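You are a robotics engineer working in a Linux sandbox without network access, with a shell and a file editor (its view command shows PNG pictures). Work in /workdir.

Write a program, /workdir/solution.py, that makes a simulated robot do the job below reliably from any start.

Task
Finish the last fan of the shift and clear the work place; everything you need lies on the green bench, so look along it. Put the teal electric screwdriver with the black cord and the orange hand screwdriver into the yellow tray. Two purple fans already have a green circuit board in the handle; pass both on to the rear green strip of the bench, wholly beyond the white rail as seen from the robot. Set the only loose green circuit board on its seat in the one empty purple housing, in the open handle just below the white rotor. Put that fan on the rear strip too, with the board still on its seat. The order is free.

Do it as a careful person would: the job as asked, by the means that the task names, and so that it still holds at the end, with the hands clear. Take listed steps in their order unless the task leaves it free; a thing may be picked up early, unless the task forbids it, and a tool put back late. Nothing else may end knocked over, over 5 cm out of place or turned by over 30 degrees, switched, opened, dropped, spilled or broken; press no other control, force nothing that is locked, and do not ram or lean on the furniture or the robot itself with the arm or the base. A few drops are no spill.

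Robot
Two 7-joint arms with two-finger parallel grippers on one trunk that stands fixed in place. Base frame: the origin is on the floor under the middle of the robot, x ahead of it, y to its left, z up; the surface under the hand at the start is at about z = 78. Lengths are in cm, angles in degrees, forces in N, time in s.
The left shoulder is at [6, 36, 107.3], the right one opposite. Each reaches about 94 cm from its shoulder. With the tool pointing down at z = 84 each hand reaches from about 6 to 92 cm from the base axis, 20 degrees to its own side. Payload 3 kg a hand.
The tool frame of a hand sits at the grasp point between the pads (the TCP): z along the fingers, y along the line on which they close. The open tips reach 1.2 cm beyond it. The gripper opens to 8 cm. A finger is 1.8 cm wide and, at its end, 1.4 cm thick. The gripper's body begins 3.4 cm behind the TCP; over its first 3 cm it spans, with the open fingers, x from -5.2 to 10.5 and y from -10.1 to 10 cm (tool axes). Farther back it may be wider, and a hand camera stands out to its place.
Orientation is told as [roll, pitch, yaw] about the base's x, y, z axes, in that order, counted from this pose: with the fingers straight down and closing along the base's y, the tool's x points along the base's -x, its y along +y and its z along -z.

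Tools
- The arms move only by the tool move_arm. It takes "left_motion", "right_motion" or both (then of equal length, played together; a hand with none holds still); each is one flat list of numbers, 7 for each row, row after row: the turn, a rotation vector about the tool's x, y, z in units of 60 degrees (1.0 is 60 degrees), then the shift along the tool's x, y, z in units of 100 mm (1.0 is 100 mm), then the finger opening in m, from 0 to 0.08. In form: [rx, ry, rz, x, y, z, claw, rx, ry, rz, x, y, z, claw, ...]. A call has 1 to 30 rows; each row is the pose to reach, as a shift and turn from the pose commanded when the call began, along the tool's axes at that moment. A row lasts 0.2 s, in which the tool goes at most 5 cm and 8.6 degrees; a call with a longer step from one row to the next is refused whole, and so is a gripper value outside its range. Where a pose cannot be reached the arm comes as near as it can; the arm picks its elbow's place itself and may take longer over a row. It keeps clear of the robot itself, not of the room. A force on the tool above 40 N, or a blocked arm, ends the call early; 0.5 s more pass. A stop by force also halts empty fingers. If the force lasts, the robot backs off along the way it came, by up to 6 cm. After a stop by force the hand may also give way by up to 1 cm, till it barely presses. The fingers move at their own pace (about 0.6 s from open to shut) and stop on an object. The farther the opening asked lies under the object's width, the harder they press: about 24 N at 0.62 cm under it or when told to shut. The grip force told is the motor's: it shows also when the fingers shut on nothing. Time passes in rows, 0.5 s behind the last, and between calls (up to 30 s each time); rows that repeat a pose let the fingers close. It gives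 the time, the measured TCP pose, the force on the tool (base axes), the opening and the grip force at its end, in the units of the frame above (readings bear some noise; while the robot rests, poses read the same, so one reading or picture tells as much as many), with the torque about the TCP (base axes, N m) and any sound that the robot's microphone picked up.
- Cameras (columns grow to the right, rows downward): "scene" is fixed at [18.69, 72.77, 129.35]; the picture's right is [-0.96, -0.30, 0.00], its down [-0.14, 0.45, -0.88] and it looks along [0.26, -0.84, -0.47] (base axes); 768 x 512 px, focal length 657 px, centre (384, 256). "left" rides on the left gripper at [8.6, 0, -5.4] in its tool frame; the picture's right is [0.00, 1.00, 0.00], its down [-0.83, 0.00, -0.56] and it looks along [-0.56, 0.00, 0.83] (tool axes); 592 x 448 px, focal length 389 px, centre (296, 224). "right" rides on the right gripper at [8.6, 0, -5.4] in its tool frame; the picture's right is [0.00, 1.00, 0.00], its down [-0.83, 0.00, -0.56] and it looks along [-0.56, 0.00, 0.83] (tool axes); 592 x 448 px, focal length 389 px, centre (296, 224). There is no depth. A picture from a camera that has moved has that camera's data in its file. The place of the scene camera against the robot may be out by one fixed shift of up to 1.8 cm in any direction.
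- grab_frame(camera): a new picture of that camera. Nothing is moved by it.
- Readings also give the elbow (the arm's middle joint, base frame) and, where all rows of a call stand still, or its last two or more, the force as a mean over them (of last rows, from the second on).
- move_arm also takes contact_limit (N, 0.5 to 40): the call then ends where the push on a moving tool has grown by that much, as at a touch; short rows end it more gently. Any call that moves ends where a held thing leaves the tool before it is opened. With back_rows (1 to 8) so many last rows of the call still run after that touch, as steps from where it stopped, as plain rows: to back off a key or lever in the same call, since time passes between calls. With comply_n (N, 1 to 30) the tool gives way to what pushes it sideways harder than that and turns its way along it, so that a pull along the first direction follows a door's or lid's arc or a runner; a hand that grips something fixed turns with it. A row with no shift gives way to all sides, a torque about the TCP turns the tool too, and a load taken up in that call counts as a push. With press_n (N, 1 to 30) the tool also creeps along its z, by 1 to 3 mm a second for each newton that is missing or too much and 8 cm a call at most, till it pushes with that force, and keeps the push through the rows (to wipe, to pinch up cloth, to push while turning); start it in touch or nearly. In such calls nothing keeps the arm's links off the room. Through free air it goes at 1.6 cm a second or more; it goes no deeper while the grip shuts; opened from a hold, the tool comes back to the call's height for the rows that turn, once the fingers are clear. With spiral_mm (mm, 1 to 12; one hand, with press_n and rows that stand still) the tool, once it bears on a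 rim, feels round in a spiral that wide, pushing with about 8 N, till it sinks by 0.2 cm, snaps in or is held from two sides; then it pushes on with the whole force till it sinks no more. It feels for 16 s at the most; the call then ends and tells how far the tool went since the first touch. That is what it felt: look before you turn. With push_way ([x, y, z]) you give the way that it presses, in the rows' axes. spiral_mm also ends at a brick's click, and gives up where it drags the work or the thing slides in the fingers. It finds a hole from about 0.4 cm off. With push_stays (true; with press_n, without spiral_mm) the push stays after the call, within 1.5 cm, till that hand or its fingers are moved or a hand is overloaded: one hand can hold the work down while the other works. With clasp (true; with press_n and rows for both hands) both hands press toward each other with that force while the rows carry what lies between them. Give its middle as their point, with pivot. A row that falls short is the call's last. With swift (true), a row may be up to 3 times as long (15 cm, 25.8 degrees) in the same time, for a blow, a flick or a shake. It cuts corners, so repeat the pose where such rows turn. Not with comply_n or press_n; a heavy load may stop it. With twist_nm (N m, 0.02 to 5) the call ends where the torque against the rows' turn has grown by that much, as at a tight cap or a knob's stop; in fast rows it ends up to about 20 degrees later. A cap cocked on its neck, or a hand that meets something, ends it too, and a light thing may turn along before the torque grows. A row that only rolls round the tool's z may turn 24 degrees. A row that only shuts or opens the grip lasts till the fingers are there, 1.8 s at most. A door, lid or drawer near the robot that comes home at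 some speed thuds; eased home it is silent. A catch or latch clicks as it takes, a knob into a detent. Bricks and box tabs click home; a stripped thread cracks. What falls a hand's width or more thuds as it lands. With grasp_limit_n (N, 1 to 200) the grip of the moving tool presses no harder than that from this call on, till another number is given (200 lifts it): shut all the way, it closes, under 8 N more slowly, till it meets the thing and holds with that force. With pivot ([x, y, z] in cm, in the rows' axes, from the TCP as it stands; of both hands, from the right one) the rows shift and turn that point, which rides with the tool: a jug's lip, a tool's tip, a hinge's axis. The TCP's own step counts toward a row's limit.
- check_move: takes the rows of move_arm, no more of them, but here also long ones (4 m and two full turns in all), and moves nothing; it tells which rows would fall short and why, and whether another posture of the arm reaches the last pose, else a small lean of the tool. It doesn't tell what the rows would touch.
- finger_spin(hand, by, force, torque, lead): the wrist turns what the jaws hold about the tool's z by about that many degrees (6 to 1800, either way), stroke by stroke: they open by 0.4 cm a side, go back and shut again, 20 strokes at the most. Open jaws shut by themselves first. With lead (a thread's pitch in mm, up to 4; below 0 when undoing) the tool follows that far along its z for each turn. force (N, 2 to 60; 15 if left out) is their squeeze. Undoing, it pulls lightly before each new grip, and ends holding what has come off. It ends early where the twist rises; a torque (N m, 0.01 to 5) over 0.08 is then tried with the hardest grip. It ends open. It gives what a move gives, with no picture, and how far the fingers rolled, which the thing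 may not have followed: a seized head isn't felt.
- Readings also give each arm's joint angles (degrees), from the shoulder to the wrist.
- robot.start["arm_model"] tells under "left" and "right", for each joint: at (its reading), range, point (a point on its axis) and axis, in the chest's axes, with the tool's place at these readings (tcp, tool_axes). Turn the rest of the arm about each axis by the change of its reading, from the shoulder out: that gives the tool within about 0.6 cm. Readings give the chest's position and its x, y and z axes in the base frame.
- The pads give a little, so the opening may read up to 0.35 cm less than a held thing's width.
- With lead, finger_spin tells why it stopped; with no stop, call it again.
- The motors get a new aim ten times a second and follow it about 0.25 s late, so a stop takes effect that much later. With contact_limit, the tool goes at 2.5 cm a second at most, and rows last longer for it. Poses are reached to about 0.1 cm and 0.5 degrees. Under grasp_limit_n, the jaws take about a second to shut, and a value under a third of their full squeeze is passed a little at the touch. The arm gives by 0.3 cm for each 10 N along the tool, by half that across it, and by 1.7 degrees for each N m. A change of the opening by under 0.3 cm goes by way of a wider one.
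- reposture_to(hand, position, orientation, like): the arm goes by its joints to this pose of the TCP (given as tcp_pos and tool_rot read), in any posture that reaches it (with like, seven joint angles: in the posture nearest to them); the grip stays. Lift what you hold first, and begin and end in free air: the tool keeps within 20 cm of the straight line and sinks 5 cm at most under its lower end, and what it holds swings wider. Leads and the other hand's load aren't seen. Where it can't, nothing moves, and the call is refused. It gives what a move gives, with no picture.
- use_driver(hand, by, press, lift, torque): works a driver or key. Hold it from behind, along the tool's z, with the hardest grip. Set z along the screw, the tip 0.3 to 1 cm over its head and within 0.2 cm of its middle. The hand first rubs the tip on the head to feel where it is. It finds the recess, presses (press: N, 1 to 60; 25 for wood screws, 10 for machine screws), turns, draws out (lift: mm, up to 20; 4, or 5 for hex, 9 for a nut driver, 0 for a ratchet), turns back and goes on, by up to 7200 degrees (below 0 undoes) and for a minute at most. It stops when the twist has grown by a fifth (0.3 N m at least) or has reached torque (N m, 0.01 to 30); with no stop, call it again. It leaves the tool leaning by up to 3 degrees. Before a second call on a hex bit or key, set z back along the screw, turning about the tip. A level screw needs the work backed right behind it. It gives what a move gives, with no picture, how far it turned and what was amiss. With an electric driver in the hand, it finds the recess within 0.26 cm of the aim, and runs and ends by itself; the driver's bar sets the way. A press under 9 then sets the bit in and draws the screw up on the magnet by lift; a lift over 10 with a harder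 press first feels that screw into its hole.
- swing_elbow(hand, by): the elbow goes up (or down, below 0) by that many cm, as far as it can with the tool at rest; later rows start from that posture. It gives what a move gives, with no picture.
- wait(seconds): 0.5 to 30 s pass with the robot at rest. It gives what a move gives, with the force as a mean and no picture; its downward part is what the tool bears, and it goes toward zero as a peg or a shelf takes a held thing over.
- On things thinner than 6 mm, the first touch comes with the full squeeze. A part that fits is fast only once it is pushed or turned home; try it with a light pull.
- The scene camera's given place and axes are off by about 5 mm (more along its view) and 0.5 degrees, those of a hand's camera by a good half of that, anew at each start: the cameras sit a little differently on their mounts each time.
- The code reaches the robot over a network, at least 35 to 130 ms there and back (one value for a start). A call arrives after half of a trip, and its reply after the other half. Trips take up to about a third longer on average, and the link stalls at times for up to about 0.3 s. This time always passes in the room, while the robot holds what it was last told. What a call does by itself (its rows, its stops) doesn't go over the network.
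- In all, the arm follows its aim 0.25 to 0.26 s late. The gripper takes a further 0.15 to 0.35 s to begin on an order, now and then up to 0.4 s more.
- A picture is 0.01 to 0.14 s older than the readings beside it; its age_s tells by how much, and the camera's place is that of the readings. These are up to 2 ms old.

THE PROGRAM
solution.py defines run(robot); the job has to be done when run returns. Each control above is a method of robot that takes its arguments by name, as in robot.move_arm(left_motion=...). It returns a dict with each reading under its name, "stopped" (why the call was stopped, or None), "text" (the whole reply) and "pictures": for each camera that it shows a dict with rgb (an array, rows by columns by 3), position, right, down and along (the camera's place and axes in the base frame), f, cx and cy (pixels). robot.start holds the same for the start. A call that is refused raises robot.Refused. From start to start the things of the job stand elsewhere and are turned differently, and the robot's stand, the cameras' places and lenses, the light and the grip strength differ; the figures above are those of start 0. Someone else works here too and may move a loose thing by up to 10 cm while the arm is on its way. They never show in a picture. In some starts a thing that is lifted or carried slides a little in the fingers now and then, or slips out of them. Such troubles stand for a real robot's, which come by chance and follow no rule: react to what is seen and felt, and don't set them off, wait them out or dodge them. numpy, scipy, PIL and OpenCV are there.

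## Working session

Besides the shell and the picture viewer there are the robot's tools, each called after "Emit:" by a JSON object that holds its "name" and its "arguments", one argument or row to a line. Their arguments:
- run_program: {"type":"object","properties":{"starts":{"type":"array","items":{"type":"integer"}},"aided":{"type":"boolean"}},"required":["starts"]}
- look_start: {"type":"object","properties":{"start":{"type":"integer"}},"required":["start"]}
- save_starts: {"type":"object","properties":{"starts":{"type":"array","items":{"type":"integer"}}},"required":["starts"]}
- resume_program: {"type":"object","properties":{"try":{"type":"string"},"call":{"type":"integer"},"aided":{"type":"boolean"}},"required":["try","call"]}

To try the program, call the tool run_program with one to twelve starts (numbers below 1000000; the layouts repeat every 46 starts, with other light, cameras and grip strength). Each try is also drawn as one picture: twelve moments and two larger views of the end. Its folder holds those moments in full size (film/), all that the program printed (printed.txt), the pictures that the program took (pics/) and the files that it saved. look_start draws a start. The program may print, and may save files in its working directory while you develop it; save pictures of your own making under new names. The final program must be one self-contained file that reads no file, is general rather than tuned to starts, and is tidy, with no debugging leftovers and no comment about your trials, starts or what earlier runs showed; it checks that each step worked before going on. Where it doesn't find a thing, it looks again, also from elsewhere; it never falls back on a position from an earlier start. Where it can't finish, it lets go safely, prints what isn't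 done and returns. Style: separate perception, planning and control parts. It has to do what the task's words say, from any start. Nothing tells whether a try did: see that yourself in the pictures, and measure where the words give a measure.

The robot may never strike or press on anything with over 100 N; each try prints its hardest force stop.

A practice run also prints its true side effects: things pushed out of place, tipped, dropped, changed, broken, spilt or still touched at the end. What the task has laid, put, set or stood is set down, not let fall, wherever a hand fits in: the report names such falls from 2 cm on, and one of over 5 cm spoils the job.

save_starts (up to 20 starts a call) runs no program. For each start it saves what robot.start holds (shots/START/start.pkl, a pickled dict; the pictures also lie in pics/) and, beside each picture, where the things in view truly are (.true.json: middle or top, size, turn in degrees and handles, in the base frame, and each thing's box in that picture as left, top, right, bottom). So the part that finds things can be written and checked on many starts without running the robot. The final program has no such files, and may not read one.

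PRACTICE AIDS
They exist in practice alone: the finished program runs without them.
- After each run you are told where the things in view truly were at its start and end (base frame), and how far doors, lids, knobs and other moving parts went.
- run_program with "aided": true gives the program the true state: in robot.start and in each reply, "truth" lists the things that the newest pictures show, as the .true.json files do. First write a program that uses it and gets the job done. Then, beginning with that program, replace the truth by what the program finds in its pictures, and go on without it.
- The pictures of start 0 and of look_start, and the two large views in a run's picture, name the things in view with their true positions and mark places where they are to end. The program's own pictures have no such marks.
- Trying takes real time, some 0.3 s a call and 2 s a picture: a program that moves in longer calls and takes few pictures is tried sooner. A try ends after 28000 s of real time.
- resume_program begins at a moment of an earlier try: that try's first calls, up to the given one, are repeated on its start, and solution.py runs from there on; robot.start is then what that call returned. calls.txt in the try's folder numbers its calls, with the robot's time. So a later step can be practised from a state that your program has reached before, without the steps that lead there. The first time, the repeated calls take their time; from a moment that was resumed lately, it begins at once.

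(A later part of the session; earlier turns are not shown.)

```bash
cd /workdir && cat src/a_head.py src/b_models.py src/e_control.py
```

```text
"""Finish the last fan and clear the bench.

Lengths are in cm and angles in degrees, in the robot's base frame unless a name says otherwise.
The parts: geometry, models of the things, perception, planning, control, and the job itself.
"""
from collections import Counter
from contextlib import contextmanager, suppress
from copy import copy
from dataclasses import dataclass, replace
from functools import cache, cached_property
from itertools import product

import cv2
import numpy as np
from scipy import ndimage
from scipy.optimize import least_squares
from scipy.spatial.transform import Rotation

# ----------------------------------------------------------------------------------------------
# Geometry
# ----------------------------------------------------------------------------------------------

BENCH_Z = 78.0
TRAVEL_Z = BENCH_Z + 12.0
UP = np.array([0.0, 0.0, 1.0])
TOOL_DOWN = np.diag([-1.0, 1.0, -1.0])
CAMERA_OFFSET = np.array([8.6, 0.0, -5.4])
CAMERA_AXIS = np.array([-0.5624, 0.0, 0.8269])
CAMERA_LEAN = 34.22
TIP_LENGTH = 1.2
WIDE_OPEN = 8.0
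RELEASE = 0.9


def wrap(angle):
    return (angle + 180.0) % 360.0 - 180.0


@dataclass(frozen=True, eq=False)
class Pose:
    """A frame: its origin, and its turn as yaw about z after pitch about y after roll about x."""
    pos: np.ndarray
    yaw: float = 0.0
    pitch: float = 0.0
    roll: float = 0.0

    @staticmethod
    def of(pos, rot):
        angles = np.arctan2([rot[1, 0], -rot[2, 0], rot[2, 1]], [rot[0, 0], np.hypot(rot[0, 0], rot[1, 0]), rot[2, 2]])
        return Pose(np.array(pos, float), *np.degrees(angles))

    @cached_property
    def rot(self):
        angles = np.radians([self.yaw, self.pitch, self.roll])
        (cy, cp, cr), (sy, sp, sr) = np.cos(angles), np.sin(angles)
        return np.array([[cy * cp, cy * sp * sr - sy * cr, cy * sp * cr + sy * sr],
                         [sy * cp, sy * sp * sr + cy * cr, sy * sp * cr - cy * sr],
                         [-sp, cp * sr, cp * cr]])

    @property
    def values(self):
        return np.r_[self.pos, self.yaw, self.pitch, self.roll]

    @property
    def tool_axes(self):
        return self.rot @ TOOL_DOWN

    @property
    def tilt(self):
        return float(np.degrees(np.arccos(np.clip(self.rot[2, 2], -1.0, 1.0))))

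    def world(self, points):
        return np.asarray(points, float) @ self.rot.T + self.pos

    def local(self, points):
        return (np.asarray(points, float) - self.pos) @ self.rot

    def __matmul__(self, other):
        return Pose.of(self.world(other.pos), self.rot @ other.rot)

    def inverse(self):
        return Pose.of(self.local(np.zeros(3)), self.rot.T)

    def shifted(self, shift):
        return replace(self, pos=self.pos + shift)

    def raised(self, height):
        return self.shifted(UP * height)

    def turned(self, angle):
        return replace(self, yaw=self.yaw + angle)

    def backed(self, length):
        """Shifted along its own z."""
        return self.shifted(self.rot[:, 2] * length)

    def at_height(self, z):
        return self.raised(z - self.pos[2])


def pose(x, y, z, yaw=0.0, pitch=0.0, roll=0.0):
    return Pose(np.array([x, y, z], float), yaw, pitch, roll)


def turn_between(first, second):
    return float(np.degrees(Rotation.from_matrix(first.rot.T @ second.rot).magnitude()))


def distance(first, second):
    return float(np.linalg.norm(first.pos - second.pos))


def gaps(points, discs):
    """For each point and each disc (x, y, radius, ...), the level distance to the disc's rim."""
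    return np.linalg.norm(points[..., None, :2] - discs[:, :2], axis=-1) - discs[:, 2]


# ----------------------------------------------------------------------------------------------
# Models of the things, each in its own frame
# ----------------------------------------------------------------------------------------------

@dataclass(frozen=True)
class Patch:
    """Level points that should answer to a colour layer."""
    layer: str
    points: np.ndarray
    weight: float


@dataclass(frozen=True)
class Edge:
    """Points of an outline; the colour layer rises along their normals."""
    layer: str
    points: np.ndarray
    normals: np.ndarray


def spread(low, high, spacing):
    count = max(1, round(abs(high - low) / spacing))
    return low + (high - low) * (np.arange(count) + 0.5) / count


def area(layer, xs, ys, z, spacing, weight=1.0):
    x, y = np.meshgrid(spread(*xs, spacing), spread(*ys, spacing))
    return Patch(layer, np.c_[x.ravel(), y.ravel(), np.full(x.size, z)], weight)


def circle_points(centre, radius, z, count, arc=(0.0, 360.0)):
    angles = np.radians(spread(*arc, (arc[1] - arc[0]) / count))
    return np.c_[centre[0] + radius * np.cos(angles), centre[1] + radius * np.sin(angles), np.full(count, z)]


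def hoop(layer, centre, radius, z, count, weight=1.0, arc=(0.0, 360.0)):
    return Patch(layer, circle_points(centre, radius, z, count, arc), weight)


def line(layer, start, end, z, spacing=0.2):
    """A straight edge whose left side answers more strongly."""
    start, run = np.array(start, float), np.subtract(end, start)
    length = np.linalg.norm(run)
    points = start + np.outer(spread(0.0, 1.0, spacing / length), run)
    normal = np.array([-run[1], run[0], 0.0]) / length
    return [Edge(layer, np.c_[points, np.full(len(points), z)], np.tile(normal, (len(points), 1)))]


def box(layer, xs, ys, z, inside=1, sides="SENW", spacing=0.15):
    """The edges of a rectangle that answers more (inside=1) or less (-1) than what is around it."""
    (x0, x1), (y0, y1) = xs, ys
    runs = {"S": ((x0, y0), (x1, y0)), "E": ((x1, y0), (x1, y1)), "N": ((x1, y1), (x0, y1)), "W": ((x0, y1), (x0, y0))}
    return [edge for side in sides for edge in line(layer, *runs[side][::inside], z, spacing)]


def ring(layer, centre, radius, z, inside=1, count=12, arc=(0.0, 360.0)):
    points = circle_points(centre, radius, z, count, arc)
    return [Edge(layer, points, inside * (np.array([*centre, z]) - points) / radius)]


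@dataclass(frozen=True, eq=False)
class Grip:
    """The hand's pose in a thing's frame, its opening beforehand, the width it meets and how hard it presses."""
    pose: Pose
    opening: float
    width: float
    force: float = 200.0


def either_way(place, *details):
    """A grip, and the same one with the camera on the other side."""
    return [Grip(place @ pose(0, 0, 0, turn), *details) for turn in (180.0, 0.0)]


def snug(places, width):
    """Grips for tight places."""
    return [grip for place in places for grip in either_way(place, width + RELEASE, width)]


def rolled(x, y, height, width):
    """Grips round a lying thing's axis that lean to the side, for the edge of an arm's reach; the lower finger just clears the bench."""
    places = [pose(x, y, height, roll=side * roll) for roll in (10.0, 14.0, 18.0, 22.0) for side in (-1, 1)]
    corners = [(0.0, side * ((width + RELEASE) / 2 + 1.4), -TIP_LENGTH) for side in (-1, 1)]
    return snug([place.backed((0.1 - place.world(corners)[:, 2].min()) / place.rot[2, 2]) for place in places], width)


@dataclass(frozen=True, eq=False)
class Model:
    name: str
    patches: list
    edges: list
    anchor: Patch  # one telling point, from which a search starts
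    grain: float  # how coarsely it may be searched for
    outline: list  # discs (x, y, radius, top) that cover it
    span: float = 36.0  # the camera's distance for a close look
    pass_mark: float = 0.72  # the least agreement of a match
    far_margin: float = 0.0  # what is added to that for a match from afar, where taller things look much like it
    least_support: float = 0.25  # the least share of its edges that a close look has to bear out
    grips: tuple = ()  # lists of grips, the best first
    levels: tuple = (0.0,)  # the heights over the bench of what it may lie on
    rest: Pose = pose(0, 0, 0)  # how it lies on a level surface
    carry_height: float = 2.2  # how far over the bare bench it is carried

    @cached_property
    def underside(self):
        """Points (x, y, z, radius) under it: the middle of each disc of its outline, and that disc's rim."""
        bottom = -self.rest.pos[2]
        rims = np.vstack([circle_points(disc[:2], disc[2], bottom, 8) for disc in self.outline])
        return np.vstack([[(x, y, bottom, radius) for x, y, radius, _ in self.outline], np.pad(rims, ((0, 0), (0, 1)))])


# The rail's frame has y along it, and x from the work place across to the rear strip.
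RAIL_HALF_WIDTH, RAIL_TOP = 2.0, 0.8
RAIL = Model(
    "white rail",
    patches=[area("pale", (-1.6, 1.6), (-45.0, 45.0), RAIL_TOP, 1.6, 2.0),
             *(area("bench", xs, (-45.0, 45.0), RAIL_TOP, 1.6) for xs in ((-3.4, -2.6), (2.4, 3.2)))],
    edges=box("ungreen", (-RAIL_HALF_WIDTH, RAIL_HALF_WIDTH), (-45.0, 45.0), RAIL_TOP, sides="EW", spacing=1.5),
    anchor=hoop("pale", (0.0, 0.0), 0.0, RAIL_TOP, 1),
    grain=0.5,
    outline=[],
    pass_mark=0.62,
)

# The hand's frame is that of its Pose: x away from the camera, y across the fingers, z up from the grasp point.
NEAR_FACE = pose(0, 0, 0, pitch=-90.0)


def finger_blocks(gap):
    """The corners of each finger's pad and of its shank."""
    shapes = ([(-1.15, 0.0), (-1.15, 1.5), (0.8, 0.0), (0.8, 1.6)], [(0.7, 0.8), (0.7, 1.9), (3.4, 0.8), (3.4, 4.6)])
    return [np.array([(x, side * (gap / 2 + y), z) for z, y in shape for x in (-width, width)])
            for side in (-1, 1) for shape, width in zip(shapes, (0.95, 1.2))]


def hand_underside(gap):
    """Points (x, y, z, radius) on the underside of the fingers, the gripper's body and its camera."""
    fingers = [(x, side * (gap / 2 + y), z, 0.0) for side in (-1, 1) for x in (-0.9, 0.9)
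               for y, z in ((0.0, -TIP_LENGTH), (1.5, -TIP_LENGTH), (1.9, 0.7), (2.8, 1.6), (3.7, 2.5))]
    body = [(x, y, 3.4, 0.0) for x in np.linspace(-5.2, 5.2, 5) for y in np.linspace(-10.1, 10.1, 9)]
    return np.array(fingers + body + [(x, y, 3.4, 0.0) for x in (-10.5, -8.0) for y in (-3.0, 0.0, 3.0)])


def finger_edges(gap):
    """In the frame NEAR_FACE: each finger's tip and back against the bench, and the seam between it and its pad."""
    edges = []
    for side in (-1, 1):
        tip = [(-0.99, side * (gap / 2 + y)) for y in (0.8, 0.2)][::side]
        seam = [(z, side * (gap / 2 + 0.97)) for z in (-0.6, 0.45)][::side]
        back = [(z, side * (gap / 2 + 1.48)) for z in (0.45, -0.6)][::side]
        edges += line("ungreen", *tip, 0.78, 0.04) + line("light", *seam, 0.9, 0.08) + line("ungreen", *back, 0.9, 0.1)
    return edges


# A fan lies open side up on its head. x runs across the handle, y towards the head, z up from the foot.
HEAD = (0.0, 4.8)
POSTS = ((-0.139, 0.249), (0.562, -1.767))
PAST_TABS = (56.0, 64.0, 116.0, 124.0)  # the hand's yaws at which the fingers meet the head between its tabs and its neck
BOSSES = ((2.815, 3.284), (-2.783, 3.237))


def wall_edge(side, inset, z, inside, low, high):
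    """An edge along the top of a handle wall; the handle narrows towards its end."""
    return line("light", *[(side * (2.155 - inset + 0.0095 * y), y) for y in (low, high)][::side * inside], z, 0.3)


FAN_ENDS = [
    *(edge for boss in BOSSES for edge in ring("light", boss, 0.184, 3.605) + ring("light", boss, 0.077, 3.605, -1)),
    *ring("light", HEAD, 3.54, 3.56, 1, 14, (245, 300)), *ring("light", HEAD, 3.4, 3.58, -1, 20, (245, 345)),
    *ring("light", HEAD, 3.005, 3.6, 1, 20, (250, 345)),
    *(edge for xs in ((1.25, 1.9), (-1.9, -1.25)) for edge in box("light", xs, (-8.235, -8.093), 3.56, sides="SN")),
    *box("light", (-0.95, 0.95), (-8.532, -8.424), 3.46, sides="SN"),
]
FAN_SHELL = [
    *FAN_ENDS,
    *(edge for side, high in ((1, -0.8), (-1, 1.6))
      for edge in wall_edge(side, 0.0, 3.61, 1, -7.9, high) + wall_edge(side, 0.177, 3.7, -1, -7.9, high)),
    *box("light", (-1.0, 0.9), (-2.4, -2.245), 3.36, sides="SN"), *box("light", (-0.9, 0.8), (0.727, 0.88), 3.36, sides="SN"),
]
# What the hand's camera sees of a fan while the hand holds a board over the seat.
FAN_ASLANT = FAN_ENDS + wall_edge(1, 0.177, 3.7, -1, -7.9, -2.8) + wall_edge(-1, 0.09, 3.7, 1, -7.9, -3.5)
EMPTY_SEAT = [
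    *(edge for post in POSTS for edge in ring("light", post, 0.262, 3.065) + ring("light", post, 0.11, 3.065, -1)),
    *box("light", (-0.28, 0.5), (-0.845, -0.125), 2.39, -1),
]
FAN = Model(
    "fan",
    patches=[
        hoop("white", HEAD, 1.0, 5.0, 8, 2.0),
        hoop("pale", HEAD, 3.2, 3.8, 16),
        area("pale", (-1.5, 1.5), (-7.8, -2.8), 3.2, 1.0, 1.5),
        area("pale", (-2.0, -1.9), (-8.0, 1.5), 3.6, 0.9), area("pale", (1.9, 2.0), (-8.0, 1.5), 3.6, 0.9),
        hoop("busy", HEAD, 2.4, 4.3, 12, 1.5), area("busy", (-1.8, 1.8), (-2.4, 1.0), 3.3, 0.9),
        area("tinted", (-2.8, -2.6), (-8.0, -0.5), 3.0, 0.8), area("tinted", (2.6, 2.8), (-8.0, -0.5), 3.0, 0.8),
        area("tinted", (-2.0, 2.0), (-9.1, -8.9), 3.0, 0.8),
        hoop("tinted", HEAD, 4.4, 3.0, 10, 0.5, arc=(20, 160)),
    ],
    edges=FAN_SHELL,
    anchor=hoop("white", HEAD, 0.0, 5.0, 1),
    grain=0.8,
    outline=[(*HEAD, 3.9, 5.4), *((x, y, 1.4, 4.2) for x in (-1.0, 1.0) for y in (-7.4, -5.6, -3.8, -2.0, -0.2))],
    span=18.0,
    pass_mark=0.68,
    far_margin=0.07,
    least_support=0.52,
    grips=(either_way(pose(0.0, -4.6, 3.0, 90.0), 6.2, 4.2),
           snug([pose(0.0, y, 3.0, 90.0) for y in (-4.6, -6.3)], 4.2),
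           snug([pose(*HEAD, 3.0, yaw) for yaw in PAST_TABS], 7.1),
           *(snug([pose(*HEAD, 3.3, yaw, lean) for yaw in PAST_TABS], 7.1) + snug([pose(0.0, -4.6, 3.1, 90.0, -lean)], 4.2)
             for lean in (10.0, 14.0, 18.0, 22.0, 26.0))),
    levels=(0.0, RAIL_TOP),
)

# The board's frame is in the middle of its plate's upper face, with x towards the USB socket.
RINGS = ((-0.31, 1.006), (0.395, -1.004))
CHIPS = (((-1.36, -0.76), (0.44, 0.92)), ((-0.25, 0.055), (0.3, 0.585)), ((-0.66, -0.175), (-1.205, -0.905)))
SOCKETS = (((-1.584, -0.955), (-1.1, -0.1)), ((0.98, 1.585), (-1.355, -0.552)))
USB, COIL = ((0.97, 1.96), (0.19, 1.01)), ((0.28, 0.713), (-0.17, 0.785))
# Held by its narrow white socket, the board leaves its rim free to go into the housing.
SOCKET_GRIPS = either_way(pose(-1.1, -0.6, 0.28, pitch=-6.0) @ pose(0, 0, TIP_LENGTH), 1.5, 0.9, 8.0)
BOARD = Model(
    "circuit board",
    patches=[
        *(hoop("warm", centre, 0.18, 0.0, 6, 0.5) for centre in RINGS),
        *(area("warm", *socket, 0.5, 0.25, 0.7) for socket in SOCKETS),
        area("warm", (0.4, 0.6), (-0.1, 0.7), 0.15, 0.15),
        area("pale", (1.15, 1.85), (0.3, 0.9), 0.27, 0.25),
        *(area("dim", *chip, 0.1, 0.2, 0.4) for chip in CHIPS),
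        area("cool", (-0.8, 0.1), (-0.75, 0.7), 0.0, 0.3, 0.7), area("cool", (0.9, 1.5), (-0.35, 0.0), 0.0, 0.2, 0.3),
        area("busy", (-1.4, 1.4), (-1.2, 1.2), 0.0, 0.5, 0.7),
        hoop("bare", (0.15, 0.0), 2.9, -0.2, 20, 2.0),
    ],
    edges=[
        *(edge for centre in RINGS for edge in ring("light", centre, 0.24, 0.0) + ring("light", centre, 0.11, 0.0, -1)),
< truncated 17 characters >reen", *CHIPS[0], 0.05, sides="EW"), *box("ungreen", *CHIPS[1], 0.14), *box("ungreen", *CHIPS[2], 0.09),
        *(edge for socket in SOCKETS for edge in box("light", *socket, 0.525)),
        *box("ungreen", *USB, 0.27),
        *box("warmth", *COIL, 0.15),
    ],
    anchor=hoop("trim", (0.5, 0.3), 0.0, 0.15, 1),
    grain=0.25,
    outline=[(0.15, 0.0, 2.2, 1.0)],
    span=16.0,
    pass_mark=0.67,
    least_support=0.55,
    grips=(SOCKET_GRIPS + either_way(pose(0, 0, 0, pitch=-12.0) @ pose(0.17, 0.45, 0.9, 90.0), 4.8, 3.5, 8.0),),
    levels=(0.0, RAIL_TOP),
    rest=pose(0, 0, 0.44, pitch=12.0),
    carry_height=1.2,
)
# What the hand's own camera sees of a held board, looking over the USB socket at a slant.
HELD_BOARD = [edge for layer, xs, ys, z, inside, sides in (
    ("ungreen", (1.05, 1.9), (0.156, 1.065), 0.15, 1, "SN"), ("ungreen", (0.89, 1.9), (0.3, 0.9), 0.27, 1, "W"),
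    ("ungreen", (1.0, 1.535), (-1.3, -0.6), 0.0, 1, "E"), ("ungreen", (1.05, 1.55), (-1.355, -0.575), 0.525, 1, "SN"),
    ("light", (0.966, 1.55), (-1.3, -0.6), 0.525, 1, "W"), ("warmth", (0.196, 0.68), (-0.158, 0.785), 0.15, 1, "SNW"),
    ("ungreen", (-0.25, 0.055), (0.29, 0.614), 0.14, 1, "SN"), ("ungreen", (-0.66, -0.175), (-1.24, -0.887), 0.09, 1, "SN"),
    ("light", (-1.51, -0.991), (-0.95, -0.25), 0.525, 1, "E"), ("light", (-1.511, -1.071), (-0.95, -0.25), 0.525, -1, "EW"),
) for edge in box(layer, xs, ys, z, inside, sides, 0.08)] + ring("warmth", RINGS[0], 0.256, 0.0, 1, 20)
# Lines on the board that the motor's lead crosses when the board is under it, and when it is past the small socket too.
UNDER_MOTOR_LEAD = np.linspace((0.0, 0.6, 0.4), (1.7, 0.6, 0.4), 30)
BEHIND_SOCKET = np.linspace((0.0, -0.95, 0.525), (1.4, -0.95, 0.525), 30)
SEAT = pose(0.169, -0.76, 3.165)

# Both screwdrivers have x towards the tip and z up from what they lie on.
ELECTRIC = Model(
    "electric screwdriver",
    patches=[
        area("teal", (2.2, 8.0), (-1.9, 0.9), 3.0, 0.9, 2.0), area("teal", (-6.0, -1.0), (1.3, 2.1), 3.0, 0.8),
        area("teal", (-6.0, -1.0), (-2.2, -1.6), 2.8, 0.8, 0.5), area("teal", (-6.8, -5.8), (-1.2, 0.8), 2.8, 0.7, 0.5),
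        area("white", (-4.0, -1.2), (-0.1, 0.8), 3.8, 0.7), area("dark", (9.6, 11.0), (-1.4, 0.5), 2.8, 0.7),
        area("ground", (-6.0, 11.0), (-3.9, -3.7), 1.5, 1.0, 0.7), area("ground", (7.0, 15.0), (2.0, 2.2), 1.5, 1.0, 0.5),
    ],
    edges=[
        *line("teal", (1.0, -2.33), (6.0, -2.25), 1.9, 0.3), *line("teal", (7.5, 1.35), (1.5, 1.5), 1.9, 0.3),
        *line("teal", (-2.0, 2.57), (-4.8, 2.55), 1.9, 0.3), *line("teal", (-5.0, -2.55), (-3.2, -2.6), 1.9, 0.3),
        *line("teal", (8.85, -1.7), (8.85, -0.9), 2.6), *line("teal", (8.85, 0.0), (8.85, 0.8), 2.6),
        *line("teal", (-7.25, 0.2), (-7.25, -1.1), 2.3),
        *box("teal", (-4.2, -0.92), (-1.0, 0.95), 3.8, -1, spacing=0.3),
    ],
    anchor=hoop("teal", (5.0, -0.45), 0.0, 3.0, 1),
    grain=1.0,
    outline=[(-12.0, -0.4, 0.8, 2.5), (-10.8, 2.0, 0.8, 3.2), (-9.3, 0.7, 1.8, 2.8), (-7.0, 0.3, 2.2, 3.6),
             (7.0, -0.45, 2.0, 3.7), (10.0, -0.45, 1.7, 3.4),
             *((x, 0.0, radius, top) for x in (-4.0, -1.5, 1.0, 4.0) for radius, top in ((3.0, 2.9), (2.1, 3.8))),
             (13.0, -0.45, 1.1, 2.5), (15.0, -0.45, 0.9, 2.2), (16.4, -0.45, 0.6, 2.2)],
    span=26.0,
    pass_mark=0.62,
    grips=(either_way(pose(-0.55, 0.0, 1.9), 7.0, 5.05),
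           snug([pose(-0.55, 0.0, z, pitch=pitch) for z in (1.9, 2.5) for pitch in (0.0, 12.0, -12.0)], 5.05),
           snug([pose(7.3, -0.45, z) for z in (1.9, 2.5)], 3.6) + snug([pose(-4.9, 0.0, z) for z in (1.9, 2.5)], 5.05),
           rolled(-0.55, 0.0, 1.9, 5.05)),
)
MANUAL = Model(
    "hand screwdriver",
    patches=[
        area("orange", (-10.4, -9.2), (-1.2, 1.2), 2.2, 0.5), area("orange", (-2.3, -0.3), (-1.0, 1.0), 2.2, 0.5, 2.0),
        area("drab", (-8.6, -3.0), (-1.1, 1.1), 2.4, 0.7, 2.0), area("plain", (1.0, 8.0), (-0.1, 0.1), 1.4, 0.7, 0.5),
        area("ground", (-10.0, 8.0), (2.2, 2.4), 1.5, 1.2, 0.5), area("ground", (-10.0, 8.0), (-2.4, -2.2), 1.5, 1.2, 0.5),
    ],
    edges=[
        *box("orange", (-2.5, -0.05), (-0.7, 0.7), 2.3, sides="W"), *line("orange", (-0.05, 0.4), (-0.05, 0.9), 1.6),
        *line("orange", (-0.05, -0.9), (-0.05, -0.4), 1.6), *line("orange", (-10.65, 0.5), (-10.65, -0.5), 1.6),
        *box("orange", (-2.3, -0.5), (-1.3, 1.3), 1.5, sides="SN"),
        *box("grey", (-9.5, -5.0), (-1.62, 1.62), 1.55, sides="SN", spacing=0.3),
        *box("grey", (0.8, 8.2), (-0.28, 0.24), 1.4, sides="SN", spacing=0.5),
    ],
    anchor=hoop("orange", (-1.3, 0.0), 0.0, 2.2, 1),
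    grain=0.7,
    outline=[*((x, 0.0, radius, top) for x in (-9.0, -7.0, -5.0, -3.0, -1.2) for radius, top in ((1.8, 2.4), (1.2, 3.2))),
             *((x, 0.0, 0.9, 1.8) for x in np.linspace(1.0, 9.0, 6))],
    span=24.0,
    least_support=0.33,
    grips=(either_way(pose(-4.3, 0.0, 1.9), 5.2, 3.1),
           snug([pose(-4.3, 0.0, z, pitch=pitch) for z in (1.9, 2.3) for pitch in (0.0, 12.0, -12.0)], 3.1),
           snug([pose(x, 0.0, z) for x in (-1.5, -7.0) for z in (1.9, 2.3)], 3.0),
           rolled(-4.3, 0.0, 1.6, 3.1) + snug([pose(-4.3, 0.0, 2.0, pitch=pitch) for pitch in (24.0, -24.0)], 3.1)),
)

# The tray and the box of screws have y along their length.
TRAY_FLOOR, TRAY_INSIDE = 0.3, np.array([10.0, 15.0])
TRAY = Model(
    "yellow tray",
    patches=[
        *(area("yellow", (x - 0.2, x + 0.2), (-14.0, 14.0), 4.0, 2.0) for x in (-10.2, 10.2)),
        *(area("yellow", (-9.0, 9.0), (y - 0.2, y + 0.2), 4.0, 2.0) for y in (-15.2, 15.2)),
        *(area("unyellow", (x - 0.2, x + 0.2), (-14.0, 14.0), 4.0, 2.0, 0.5) for x in (-12.0, 12.0)),
        *(area("unyellow", (-9.0, 9.0), (y - 0.2, y + 0.2), 4.0, 2.0, 0.5) for y in (-17.0, 17.0)),
    ],
    edges=[*box("yellow", (-11.0, 11.0), (-13.0, 13.0), 3.9, sides="EW", spacing=1.0),
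           *box("yellow", (-8.0, 8.0), (-16.0, 16.0), 3.9, sides="SN", spacing=1.0)],
    anchor=hoop("yellow", (0.0, 0.0), 0.0, TRAY_FLOOR, 1),
    grain=2.0,
    outline=[*((x, y, 0.7, 4.0) for x in (-10.5, 10.5) for y in np.linspace(-15.5, 15.5, 32)),
             *((x, y, 0.7, 4.0) for x in np.linspace(-9.5, 9.5, 20) for y in (-15.5, 15.5))],
)
# Slantwise and side by side, the screwdrivers lie flat in the tray, with room around them for the fingers.
TRAY_LAYOUTS = ({MANUAL: pose(5.2, 2.7, TRAY_FLOOR, -74.6), ELECTRIC: pose(-1.1, -2.1, TRAY_FLOOR, 116.0)},
                {MANUAL: pose(-5.2, 2.7, TRAY_FLOOR, -105.4), ELECTRIC: pose(1.1, -1.7, TRAY_FLOOR, 66.0)})
SCREW_BOX = Model(
    "box of screws",
    patches=[
        area("drab", (-4.2, 4.2), (-7.0, 7.0), 2.8, 1.2, 3.0), area("busy", (-3.5, 3.5), (-6.5, 6.5), 2.5, 1.5),
        *(area("bench", (x - 0.2, x + 0.2), (-7.0, 7.0), 2.0, 1.2, 0.5) for x in (-5.4, 5.4)),
        *(area("bench", (-4.0, 4.0), (y - 0.2, y + 0.2), 2.0, 1.2, 0.5) for y in (-8.2, 8.2)),
    ],
    edges=[],
    anchor=hoop("drab", (0.0, 0.0), 0.0, 2.8, 1),
    grain=1.5,
    outline=[(x, y, 1.7, 3.0) for x in np.linspace(-3.1, 3.1, 4) for y in np.linspace(-6.0, 6.0, 7)],
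)



# ----------------------------------------------------------------------------------------------
# Control
# ----------------------------------------------------------------------------------------------

class Trouble(Exception):
    """A step did not go as planned."""


class Slipped(Trouble):
    """The held thing left the fingers."""


class Touched(Trouble):
    """The hand met something."""


class FellShort(Trouble):
    """The arm's posture kept it from a pose."""


class Arm:
    """Moves one hand, and keeps track of where it was told to be (aim) and where it is (tool)."""
    ROWS_A_CALL = 20
    TOUCH = 5.0
    FREE_Z = BENCH_Z + 24.0

    def __init__(self, robot, side):
        self.robot, self.side = robot, side
        self.kinematics = Kinematics(robot.start, side)
        self.mount, self.mount_support = np.zeros(6), 0.0
        self.opening, self.held_width = WIDE_OPEN, 0.0
        self.discrepancies = []
        self.read(robot.start)
        self.aim = self.tool

    def read(self, reply):
        roll, pitch, yaw = reply[f"{self.side}_tool_rot"]
        self.tool = pose(*reply[f"{self.side}_tcp_pos"], yaw, pitch, roll)
        self.width = reply[f"{self.side}_gripper_width"]
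        self.force = float(np.linalg.norm(reply[f"{self.side}_wrist_force"]))
        self.joints = np.array(reply[f"{self.side}_joint angles"], float)
        return reply

    def order(self, control, **arguments):
        try:
            return self.read(control(**arguments))["stopped"] or ""
        except self.robot.Refused as refusal:
            raise Trouble(f"a move was refused: {refusal}") from refusal

    def picture(self):
        """A new view; until the camera is well calibrated, its sight of the open fingers serves for that too."""
        picture = self.robot.grab_frame(camera=self.side)["pictures"][self.side]
        tool = self.tool_at(picture)
        if self.mount_support < 0.92 and self.width > WIDE_OPEN - 0.05:
            mount, support = mount_from_fingers(picture, tool)
            if support > self.mount_support:
                self.mount[:], self.mount_support = mount, support
        return View(picture, tool, self.width, self.mount)

    def tool_at(self, picture):
        """Halfway between the last reading and what the picture tells, once their steady difference is taken out."""
        self.discrepancies.append(picture["position"] - self.tool.pos - self.tool.tool_axes @ CAMERA_OFFSET)
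        return self.tool.shifted((self.discrepancies[-1] - np.median(self.discrepancies, axis=0)) / 2.0)

    def play(self, poses, **limits):
        """Run through poses that lie one row apart."""
        for first in range(0, len(poses), self.ROWS_A_CALL):
            part, axes, rows = poses[first:first + self.ROWS_A_CALL], self.aim.tool_axes, []
            for tool in part:
                turn = Rotation.from_matrix(axes.T @ tool.tool_axes).as_rotvec(degrees=True)
                rows += [*(turn / 60.0), *((tool.pos - self.aim.pos) @ axes / 10.0), self.opening / 100.0]
            stopped = self.order(self.robot.move_arm, **{f"{self.side}_motion": [float(v) for v in rows]}, **limits)
            arrived = not stopped and distance(self.tool, part[-1]) < 1.0 and turn_between(self.tool, part[-1]) < 5.0
            self.aim = part[-1] if arrived else self.tool
            if "left the tool" in stopped or self.width < 0.5 * self.held_width - 0.05:
                self.held_width = 0.0
                raise Slipped("the held thing left the fingers")
            if stopped:
                raise Touched(stopped)
            if not arrived:
                raise FellShort(f"the {self.side} arm fell short")

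    def move(self, *goals, step=4.0, turn=7.5, **limits):
        """Go through the goals in straight lines."""
        poses = [self.aim]
        for goal in goals:
            poses += straight(poses[-1], goal, step, turn)
        self.play(poses[1:], **limits)

    def swing(self, goal, step=4.0, turn=7.5):
        """Rise over all things, swing over to above the goal, and sink to it."""
        start, end = (tool.at_height(max(tool.pos[2], TRAVEL_Z)) for tool in (self.aim, goal))
        self.play(straight(self.aim, start, step, turn) + self.kinematics.swing(start, end, step, turn)
                  + straight(end, goal, step, turn))

    def travel(self, goal):
        """Bring the empty hand to a pose, with the arm in about the posture that the plans count on."""
        with suppress(FellShort):
            self.swing(goal)
            if not self.kinematics.is_wound(self.joints, goal):
                return
        with suppress(Trouble):
            self.unwind(goal.at_height(max(goal.pos[2], self.FREE_Z)))
        self.swing(goal)

    def unwind(self, goal):
        """Rise into free air and go to a pose by the joints, in the posture that the plans count on."""
        joints = self.kinematics.inverse(goal)
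        if joints is not None:
            with suppress(FellShort):
                self.move(self.aim.at_height(max(self.aim.pos[2], self.FREE_Z)))
            self.order(self.robot.reposture_to, hand=self.side, position=goal.pos.tolist(),
                       orientation=[float(goal.roll), float(goal.pitch), float(goal.yaw)], like=joints.tolist())
            self.aim = self.tool

    def settle(self, goal, within=0.06, tries=3):
        """Take out what is left between the measured pose and the goal."""
        for _ in range(tries):
            if distance(self.tool, goal) < within and turn_between(self.tool, goal) < 10.0 * within:
                return
            if self.force > self.TOUCH:
                raise Touched("the hand bears on something")
            turned = goal.rot @ self.tool.rot.T @ self.aim.rot
            self.play([Pose.of(self.aim.pos + goal.pos - self.tool.pos, turned)] * 2)

    def fingers(self, opening, force=200):
        """Open or shut the fingers and wait till they stand."""
        self.opening = opening
        for _ in range(4):
            before = self.width
            self.play([self.aim] * 4, grasp_limit_n=force)
            if min(abs(self.width - opening), abs(self.width - before)) < 0.1:
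                return

    def take(self, tool, grip):
        """Sink from above onto a grip and shut the fingers."""
        self.move(tool.backed(0.45), contact_limit=self.TOUCH)
        self.settle(tool.backed(0.45))
        self.move(tool, step=0.15)
        self.settle(tool)
        for _ in range(3):
            with suppress(Slipped):  # while the fingers are still closing, only their width tells what they hold
                self.fingers(0.0, grip.force)
                break
        if not 0.72 * grip.width < self.width < min(1.28 * grip.width, grip.width + 0.45):
            raise Trouble(f"the fingers met {self.width:.1f} cm instead of {grip.width:.1f} cm")
        self.held_width = self.width

    def carry(self, path):
        """Lift the load and take it along a path, gently enough to stop should it sag and catch on something."""
        self.move(path[0], step=1.0, turn=4.5)
        self.move(*path[1:], step=2.0, turn=4.5, contact_limit=2.0 * self.TOUCH)

    def set_down(self, tool, leeway):
        """Sink till the held thing rests, let go and rise clear of it; it may rest leeway cm higher than planned."""
        with suppress(Touched):
            self.move(tool, contact_limit=self.TOUCH)
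        if self.tool.pos[2] - tool.pos[2] > leeway:
            raise Touched("the held thing met something on its way down")
        self.release()

    def release(self):
        """Let go, opening only a little from a small thing, and rise clear."""
        self.held_width = 0.0
        if self.opening == 0.0:
            self.fingers(min(WIDE_OPEN, self.width + (RELEASE if self.width > 2.0 else 0.4)))
        self.move(self.aim.backed(3.0), step=0.5)
```

```bash
cd /workdir && cat src/d_plan.py src/d2_plan.py
```

```text
# ----------------------------------------------------------------------------------------------
# Planning
# ----------------------------------------------------------------------------------------------

class Kinematics:
    """One arm's reach, with its elbow up."""
    MARGINS = np.array([10.0, 10.0, 10.0, 6.0, 10.0, 10.0, 10.0])
    LEAST_ELBOW_BEND = 45.0
    WRIST = np.array([0.0, 0.0, 28.0])
    SHOULDER_RADIUS = 20.0

    def __init__(self, start, side):
        model = start["arm_model"][side]
        chest, axes = np.array(start["chest position"], float), np.array(start["chest axes"], float)
        self.side, self.sense = side, 1.0 if side == "right" else -1.0
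        self.zero = np.array(model["at"], float)
        self.limits = np.array(model["range"], float)
        self.points = np.array(model["point"]) @ axes + chest
        self.axes = np.array(model["axis"]) @ axes
        self.tcp = np.array(model["tcp"]) @ axes + chest
        self.tool_axes = (np.array(model["tool_axes"]) @ axes).T
        self.shoulder, self.other_shoulder = self.points[0], self.points[0] * [1.0, -1.0, 1.0]

    def chain(self, joints):
        """A point on each joint's axis, the axes, and the tool's place and axes."""
        turns = Rotation.from_rotvec(self.axes * (joints - self.zero)[:, None], degrees=True).as_matrix()
        rot, shift, points, axes = np.eye(3), np.zeros(3), [], []
        for point, axis, turn in zip(self.points, self.axes, turns):
            points.append(rot @ point + shift)
            axes.append(rot @ axis)
            shift = shift + rot @ (point - turn @ point)
            rot = rot @ turn
        return np.array(points), np.array(axes), rot @ self.tcp + shift, rot @ self.tool_axes

    def is_wound(self, joints, tool):
        """Whether the shoulder has turned over, or the elbow has sunk far under its planned place."""
        planned = self.inverse(tool)
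        return planned is not None and (abs(joints[2]) > 65.0 or self.chain(planned)[0][3, 2] - self.chain(joints)[0][3, 2] > 7.0)

    def azimuth(self, pos):
        return np.degrees(np.arctan2(pos[1] - self.shoulder[1], pos[0] - self.shoulder[0]))

    def unwound(self, tool):
        """The same pose, with its yaw counted the way round that the last joint can go."""
        middle = self.azimuth(tool.pos) - self.sense * self.limits[6].mean()
        return replace(tool, yaw=middle + wrap(tool.yaw - middle))

    def inverse(self, tool):
        azimuth, axes = self.azimuth(tool.pos), tool.tool_axes
        last = self.sense * (azimuth - self.unwound(tool).yaw)
        joints = np.array([self.sense * azimuth, 10.0, 0.0, 115.0, 0.0, 75.0, last])
        for _ in range(25):
            points, hinges, tcp, rot = self.chain(joints)
            error = np.r_[(tool.pos - tcp) / 30.0, Rotation.from_matrix(axes @ rot.T).as_rotvec()]
            if np.linalg.norm(error) < 2e-3:
                return joints
            jacobian = np.vstack([np.cross(hinges, tcp - points).T / 30.0, hinges.T])
            jacobian[:, 2] = 0.0
            step = jacobian.T @ np.linalg.solve(jacobian @ jacobian.T + 1e-3 * np.eye(6), error)
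            joints = joints + np.degrees(step) * min(1.0, 0.4 / np.abs(step).max())
        return None

    def slack(self, *tools):
        """The least room, in degrees, that any joint has left at these poses; below 0 if out of reach."""
        least = np.inf
        for tool in tools:
            joints = self.inverse(tool)
            if joints is None or np.linalg.norm(tool.world(self.WRIST)[:2] - self.other_shoulder[:2]) < self.SHOULDER_RADIUS:
                return -90.0
            room = np.minimum(joints - self.limits[:, 0], self.limits[:, 1] - joints) - self.MARGINS
            least = min(least, room.min(), joints[3] - self.LEAST_ELBOW_BEND)
            if least < 0:
                break
        return least

    def wrist_bend(self, tool):
        """Near 0 the wrist is straight, and its joints whirl round for a small turn of the tool."""
        return self.inverse(tool)[5]

    def swing(self, start, goal, step, turn):
        """Poses from start to goal along which the joints turn evenly, and never sink below both ends."""
        first, last = self.inverse(start), self.inverse(goal)
        if first is None or last is None:
            return straight(start, goal, step, turn)
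        floor, count = min(start.pos[2], goal.pos[2]), 1
        while True:
            places = [self.chain(first + (last - first) * k / count)[2:] for k in range(1, count)]
            poses = [Pose.of([*tcp[:2], max(tcp[2], floor)], axes @ TOOL_DOWN) for tcp, axes in places] + [goal]
            longest = max(max(distance(a, b) / step, turn_between(a, b) / turn) for a, b in zip([start] + poses, poses))
            longest = max(longest, abs(last[6] - first[6]) / count / 90.0)
            if longest <= 1.0:
                return poses
            count = int(count * longest) + 1


def straight(start, goal, step, turn):
    """Evenly spaced poses on the straight line from start to goal."""
    change = Rotation.from_matrix(start.rot.T @ goal.rot).as_rotvec()
    count = int(max(distance(start, goal) / step, turn_between(start, goal) / turn)) + 1
    return [Pose.of(start.pos + (goal.pos - start.pos) * k / count, start.rot @ Rotation.from_rotvec(change * k / count).as_matrix())
            for k in range(1, count + 1)]


def viewpoint(target, span, yaw, slant=0.0):
    """The tool pose whose camera looks at a point, slant degrees off the vertical."""
    tool = pose(0, 0, 0, yaw, CAMERA_LEAN - slant)
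    return tool.shifted(np.asarray(target) - tool.tool_axes @ (CAMERA_OFFSET + CAMERA_AXIS * span))


def lift_needed(underside, tool, obstacles, beside, above):
    """How far the tool must rise till each point is that far beside or above every obstacle."""
    points = tool.world(underside[:, :3])
    over = gaps(points, obstacles) - underside[:, 3:] < beside
    return float(np.max((obstacles[:, 3] + above - points[:, 2:])[over], initial=0.0))


def board_by_corner(x, y, z, pitch, roll):
    """The board's pose in the fan's frame, told by its lower corner beside the USB socket."""
    return pose(x, y, z, 0.0, pitch, roll) @ pose(-1.61, 1.42, 0.1)


def way(*steps):
    return [board_by_corner(*step) for step in steps]


# Two leads arch over the seat. The board dives between them, slides under one, and sidesteps the other.
WAY_IN = way((0.2, -2.0, 5.5, 30, 8), (0.2, -2.0, 3.8, 30, 8))
OVER_FAN = replace(WAY_IN[0], pitch=0.0, roll=0.0)
UNDER_LEAD = way((0.2, -2.0, 3.3, 30, 8), (0.75, -2.0, 3.13, 25, 8), (1.5, -2.05, 3.12, 20, 8))
PAST_LEAD = way((1.45, -2.1, 3.45, 18, 0), (1.45, -2.6, 3.5, 17, 0), (1.5, -2.6, 3.78, 12, 0), (2.15, -2.6, 3.78, 11, 0),
                (2.15, -2.6, 3.78, -4, 0))
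OVER_WALL, OVER_SEAT = way((1.83, -2.12, 3.78, -5, 0), (1.83, -2.12, 3.55, 0, 0))
# From over the seat, its corner dips between the ribs and feels for one of them; then it is laid flat.
DIPPED, *WAY_DOWN = way((1.83, -2.08, 3.12, 3, 8), (1.86, -2.29, 3.12, 3, 8), (1.86, -2.28, 3.13, 2, 0), (1.83, -2.18, 3.13, 2, 0))


def grip_in_housing(board):
    """The socket grip for a board given in its fan's frame, squared up so that the fingers fit between the wall and the ribs."""
    skew = np.clip([-board.yaw, -board.pitch - 2.0, -board.roll / 2.0], [-8.0, -6.0, -4.0], [8.0, 9.0, 4.0])
    tips = pose(-1.1 + np.clip(0.35 - board.pos[0], 0.0, 0.18), -0.64, 0.28, *skew)
    return replace(SOCKET_GRIPS[0], pose=tips @ pose(0, 0, TIP_LENGTH, 180.0), opening=1.35)


@dataclass(frozen=True)
class Transfer:
    side: str
    grip: Grip
    goal: Pose


class Planner:
    """Chooses hands, grips, places and paths."""
    RAIL_MARGIN = 3.0
    LEAST_WRIST_BEND = 6.0

    def __init__(self, reaches, bench):
        self.reaches, self.bench = reaches, bench
        self.failures = Counter()
        self.missed = {side: [] for side in reaches}

    def note_failure(self, thing, side, grip):
        """Count a grip that failed; a pose at which it keeps failing is not tried again."""
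        self.failures[thing, side, grip] += 1
        if self.failures[thing, side, grip] % 3 == 0:
            self.missed[side].append(thing.pose @ grip.pose)

    def forget_failures(self, thing):
        self.failures = Counter({key: count for key, count in self.failures.items() if key[0] is not thing})

    def can_stand(self, side, tool, gap, obstacles, slack=0.0):
        return (lift_needed(hand_underside(gap), tool, obstacles, 0.3, 0.3) == 0.0
                and all(distance(tool, missed) > 4.0 or turn_between(tool, missed) > 25.0 for missed in self.missed[side])
                and self.reaches[side].slack(tool, tool.at_height(max(tool.pos[2], TRAVEL_Z))) > slack)

    def viewpoint(self, sides, target, span, yaw, slant):
        """The hand and pose that come nearest to the view asked for."""
        obstacles = self.bench.obstacles()
        for more_slant, slack in ((0.0, 8.0), (0.0, 0.0), (15.0, 0.0), (30.0, 0.0)):
            for side in sides:
                for turn in (0, 20, -20, 40, -40, 60, -60, 90, -90, 120, -120, 150, -150, 180):
                    tool = viewpoint(target, span, yaw + turn, slant + more_slant)
                    if self.can_stand(side, tool.raised(-1.0), WIDE_OPEN, obstacles, slack):
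                        return side, tool
        return None, None

    def holds(self, thing, grips, slack=0.0):
        """The hands and grips that can take a thing from where it lies, be that on the open fan."""
        obstacles = self.bench.obstacles(thing, self.bench.open_fan if self.bench.is_on_fan(thing) else None)
        return [(side, grip) for side in self.reaches for grip in grips
                if self.can_stand(side, thing.pose @ grip.pose, grip.opening, obstacles, slack)]

    def carry_path(self, side, thing, grip, start, end, bow=0.0, slack=-3.0):
        """Tool poses from above start to above end, bowed to one side, each no higher than it has to be; None if out of reach."""
        reach = self.reaches[side]
        start, end = reach.unwound(replace(start, pitch=end.pitch, roll=end.roll)), reach.unwound(end)
        count = int(max(np.hypot(distance(start, end), np.pi * bow) / 1.9, abs(end.yaw - start.yaw) / 4.0)) + 2
        low, aside = min(start.pos[2], end.pos[2]), np.cross(UP, end.pos - start.pos)
        bows = np.outer(np.sin(np.linspace(0.0, np.pi, count)), aside * bow / max(np.linalg.norm(aside), 1e-6))
        path = [pose(*values).shifted(shift).at_height(low) for values, shift in zip(np.linspace(start.values, end.values, count), bows)]
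        load = np.c_[grip.pose.local(thing.model.underside[:, :3]), thing.model.underside[:, 3]]
        underside = np.vstack([hand_underside(grip.width), load])
        whole_bench = [0.0, 0.0, np.inf, BENCH_Z + thing.model.carry_height - 0.6]
        obstacles = np.vstack([self.bench.obstacles(thing), whole_bench])
        lifts = ndimage.maximum_filter1d([lift_needed(underside, tool, obstacles, 0.6, 0.6) for tool in path], 5)
        path = [tool.raised(lift) for tool, lift in zip(path, lifts)]
        return path if reach.slack(*path[::4]) > slack else None

    def safest_path(self, side, thing, grip, start, end):
        """The carry path that passes over other things least, and stays well on the bench; None if out of reach."""
        def risk(path):
            centres = np.array([(tool @ grip.pose.inverse()).pos for tool in path])
            room = self.bench.room(centres)
            near_edge = np.sum(room < min(room[0], room[-1], 8.0) - 1.0)
            lifted = np.sum(centres[:, 2] > BENCH_Z + thing.model.rest.pos[2] + thing.model.carry_height + 0.7)
            return 0.15 * len(path) + lifted + 2.0 * near_edge

        paths = [self.carry_path(side, thing, grip, start, end, bow, 3.0 if bow else -8.0)
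                 for bow in (0.0, -6.0, 6.0, -12.0, 12.0, -19.0, 19.0)]
        return min(filter(None, paths), key=risk, default=None)

    def transfer(self, thing, grips, goals, is_useful=lambda goal: True, slack=0.0):
        """The shortest, lowest way to bring a thing to a useful goal; None if there is none."""
        def effort(goal):
            return 0.1 * distance(start, goal) + 0.02 * abs(wrap(goal.yaw - start.yaw))

        def toil(side, grip, goal):
            path = self.carry_path(side, thing, grip, start @ grip.pose, goal @ grip.pose)
            if path is None:
                return np.inf
            lift = np.array([tool.pos[2] for tool in path]) - (goal @ grip.pose).pos[2]
            return (lift.max() + lift.mean() + 0.02 * abs(path[-1].yaw - path[0].yaw)
                    + grip.pose.pos[2] + 5.0 * self.failures[thing, side, grip])

        start, obstacles = thing.pose, self.bench.obstacles(thing)
        holds = [(side, grip) for side, grip in self.holds(thing, grips, slack) if self.failures[thing, side, grip] < 2]
        best, least = None, np.inf
        for goal in sorted(goals, key=effort) if holds else ():
            if effort(goal) + 2.0 * thing.model.carry_height + grips[0].pose.pos[2] > least:
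                break
            fitting = [(side, grip) for side, grip in holds if self.can_stand(side, goal @ grip.pose, grip.opening, obstacles, slack)]
            if fitting and (best or is_useful(goal)):
                costs = {hold: effort(goal) + toil(*hold, goal) for hold in fitting}
                if min(costs.values()) < least and is_useful(goal):
                    best, least = Transfer(*min(costs, key=costs.get), goal), min(costs.values())
        return best

    def relocation(self, thing, serves=lambda: True):
        """A transfer to a bare place at which serves() holds."""
        @cache
        def is_useful(spot):
            with thing.supposed_at(spot):
                return serves()

        spots = self.work_spots(thing)
        return next(filter(None, (self.transfer(thing, grips, spots, is_useful) for grips in thing.model.grips)), None)

    def vacant(self, thing, spots, margin):
        """Those spots at which the thing keeps a margin from all others."""
        obstacles = self.bench.obstacles(thing)
        return [spot for spot, discs in zip(spots, map(thing.discs_at, spots))
                if (gaps(discs, obstacles) - discs[:, 2:3]).min(initial=np.inf) > margin]

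    def bare(self, thing, spots, margin):
        """Those spots at which the thing lies on bare bench, with a margin from all others."""
        return self.vacant(thing, [spot for spot, discs in zip(spots, map(thing.discs_at, spots))
                                   if (self.bench.room(discs) - discs[:, 2]).min() > 0.6 * margin], margin)

    def tray_layouts(self):
        """The layouts in which the cord leads towards the rail; first the one that turns its screwdriver least."""
        tray, electric = self.bench.tray.pose, self.bench.drivers[1].pose
        layouts = [{model: tray.turned(turn) @ spot for model, spot in layout.items()} for layout in TRAY_LAYOUTS for turn in (0, 180)]
        return sorted((layout for layout in layouts if layout[ELECTRIC].rot[:, 0] @ self.bench.rail.rot[:, 0] < 0.0),
                      key=lambda layout: turn_between(layout[ELECTRIC], electric or tray))

    def tray_spots(self, driver):
        """A screwdriver's place in the tray or, should the other one be in the way, places near it."""
        spots = [layout[driver.model] for layout in self.tray_layouts()]
        nearby = [spot @ pose(x, y, 0.0, turn) for spot in spots for x in (-0.7, 0.0, 0.7) for y in range(-3, 4) for turn in range(-12, 13, 4)]
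        return self.vacant(driver, spots, 0.8)[:1] or self.vacant(driver, nearby, 0.3)

    def rear_spots(self, fan):
        spots = [self.bench.rail @ pose(0.0, y, 0.0, yaw) for y in np.arange(-50.0, 50.0, 2.0) for yaw in np.arange(0.0, 360.0, 30.0)]
        spots = [spot.shifted(self.bench.rail.rot[:, 0] * (self.RAIL_MARGIN - self.bench.past_rail(fan.discs_at(spot)).min()))
                 for spot in spots]
        return self.bare(fan, spots, 2.5)

    def work_spots(self, thing):
        """Bare places off the rail."""
        steps = np.arange(-45.0, 45.1, 3.0)
        points = np.array([(x, y) for x in steps for y in steps]) + thing.pose.pos[:2]
        spots = [pose(x, y, BENCH_Z, thing.pose.yaw + turn) @ thing.model.rest
                 for x, y in points[self.bench.room(points) > 1.0] for turn in (0, 30, -30, 75, -75, 180)]
        return self.bare(thing, [spot for spot in spots if self.bench.off_rail(thing.discs_at(spot)).min() > 2.0], 1.5)

    def delivery(self, thing, goals):
        """A transfer to one of the goals or, if that is too far for the grips at hand, to a place where the best grip serves."""
        best, second, third, *_ = thing.model.grips
        near = [goal for goal in goals if distance(goal, thing.pose) < 8.0]
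        return goals and (self.transfer(thing, best, goals) or self.transfer(thing, second, goals) or self.transfer(thing, third, near)
                          or self.relocation(thing, lambda: self.transfer(thing, best, goals, slack=3.0)))

    def seating_sides(self, slack=0.0):
        """The hands that can take the board and seat it in the open fan, as both lie."""
        board, fan, grip = self.bench.board, self.bench.open_fan, SOCKET_GRIPS[0]
        if self.bench.touches_rail(fan.discs[:1]) or fan.pose.tilt > 4.0:
            return []
        obstacles = self.bench.obstacles(board, fan)
        tools = [fan.pose @ step @ grip.pose for step in (OVER_FAN, WAY_IN[0], UNDER_LEAD[0], PAST_LEAD[-2], DIPPED, WAY_DOWN[-1])]
        return [side for side, _ in self.holds(board, [grip], slack)
                if all(self.can_stand(side, tool, grip.opening, obstacles, slack) for tool in tools)
                and self.reaches[side].wrist_bend(tools[1]) > self.LEAST_WRIST_BEND + 3.0 * slack
                and self.carry_path(side, board, grip, board.pose @ grip.pose, tools[0])]

    def seating_aid(self):
        """The thing to move, and its transfer, so that one hand can then seat the board, or the board be moved."""
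        board, fan = self.bench.board, self.bench.open_fan
        on_fan = self.bench.is_on_fan(board) and fan.pose.inverse() @ board.pose

        def move_fan_till(condition):
            def serves():
                with board.supposed_at(fan.pose @ on_fan if on_fan else board.pose):
                    return condition()

            return fan, self.relocation(fan, serves)

        with fan.supposed_at(None):
            board_lies_well = on_fan or self.holds(board, SOCKET_GRIPS[:1], 3.0)
        if board_lies_well:
            return move_fan_till(lambda: self.seating_sides(3.0))
        if self.holds(board, BOARD.grips[0]):
            return board, self.relocation(board, lambda: self.holds(board, SOCKET_GRIPS[:1], 5.0))
        return move_fan_till(lambda: self.holds(board, BOARD.grips[0], 3.0))
```

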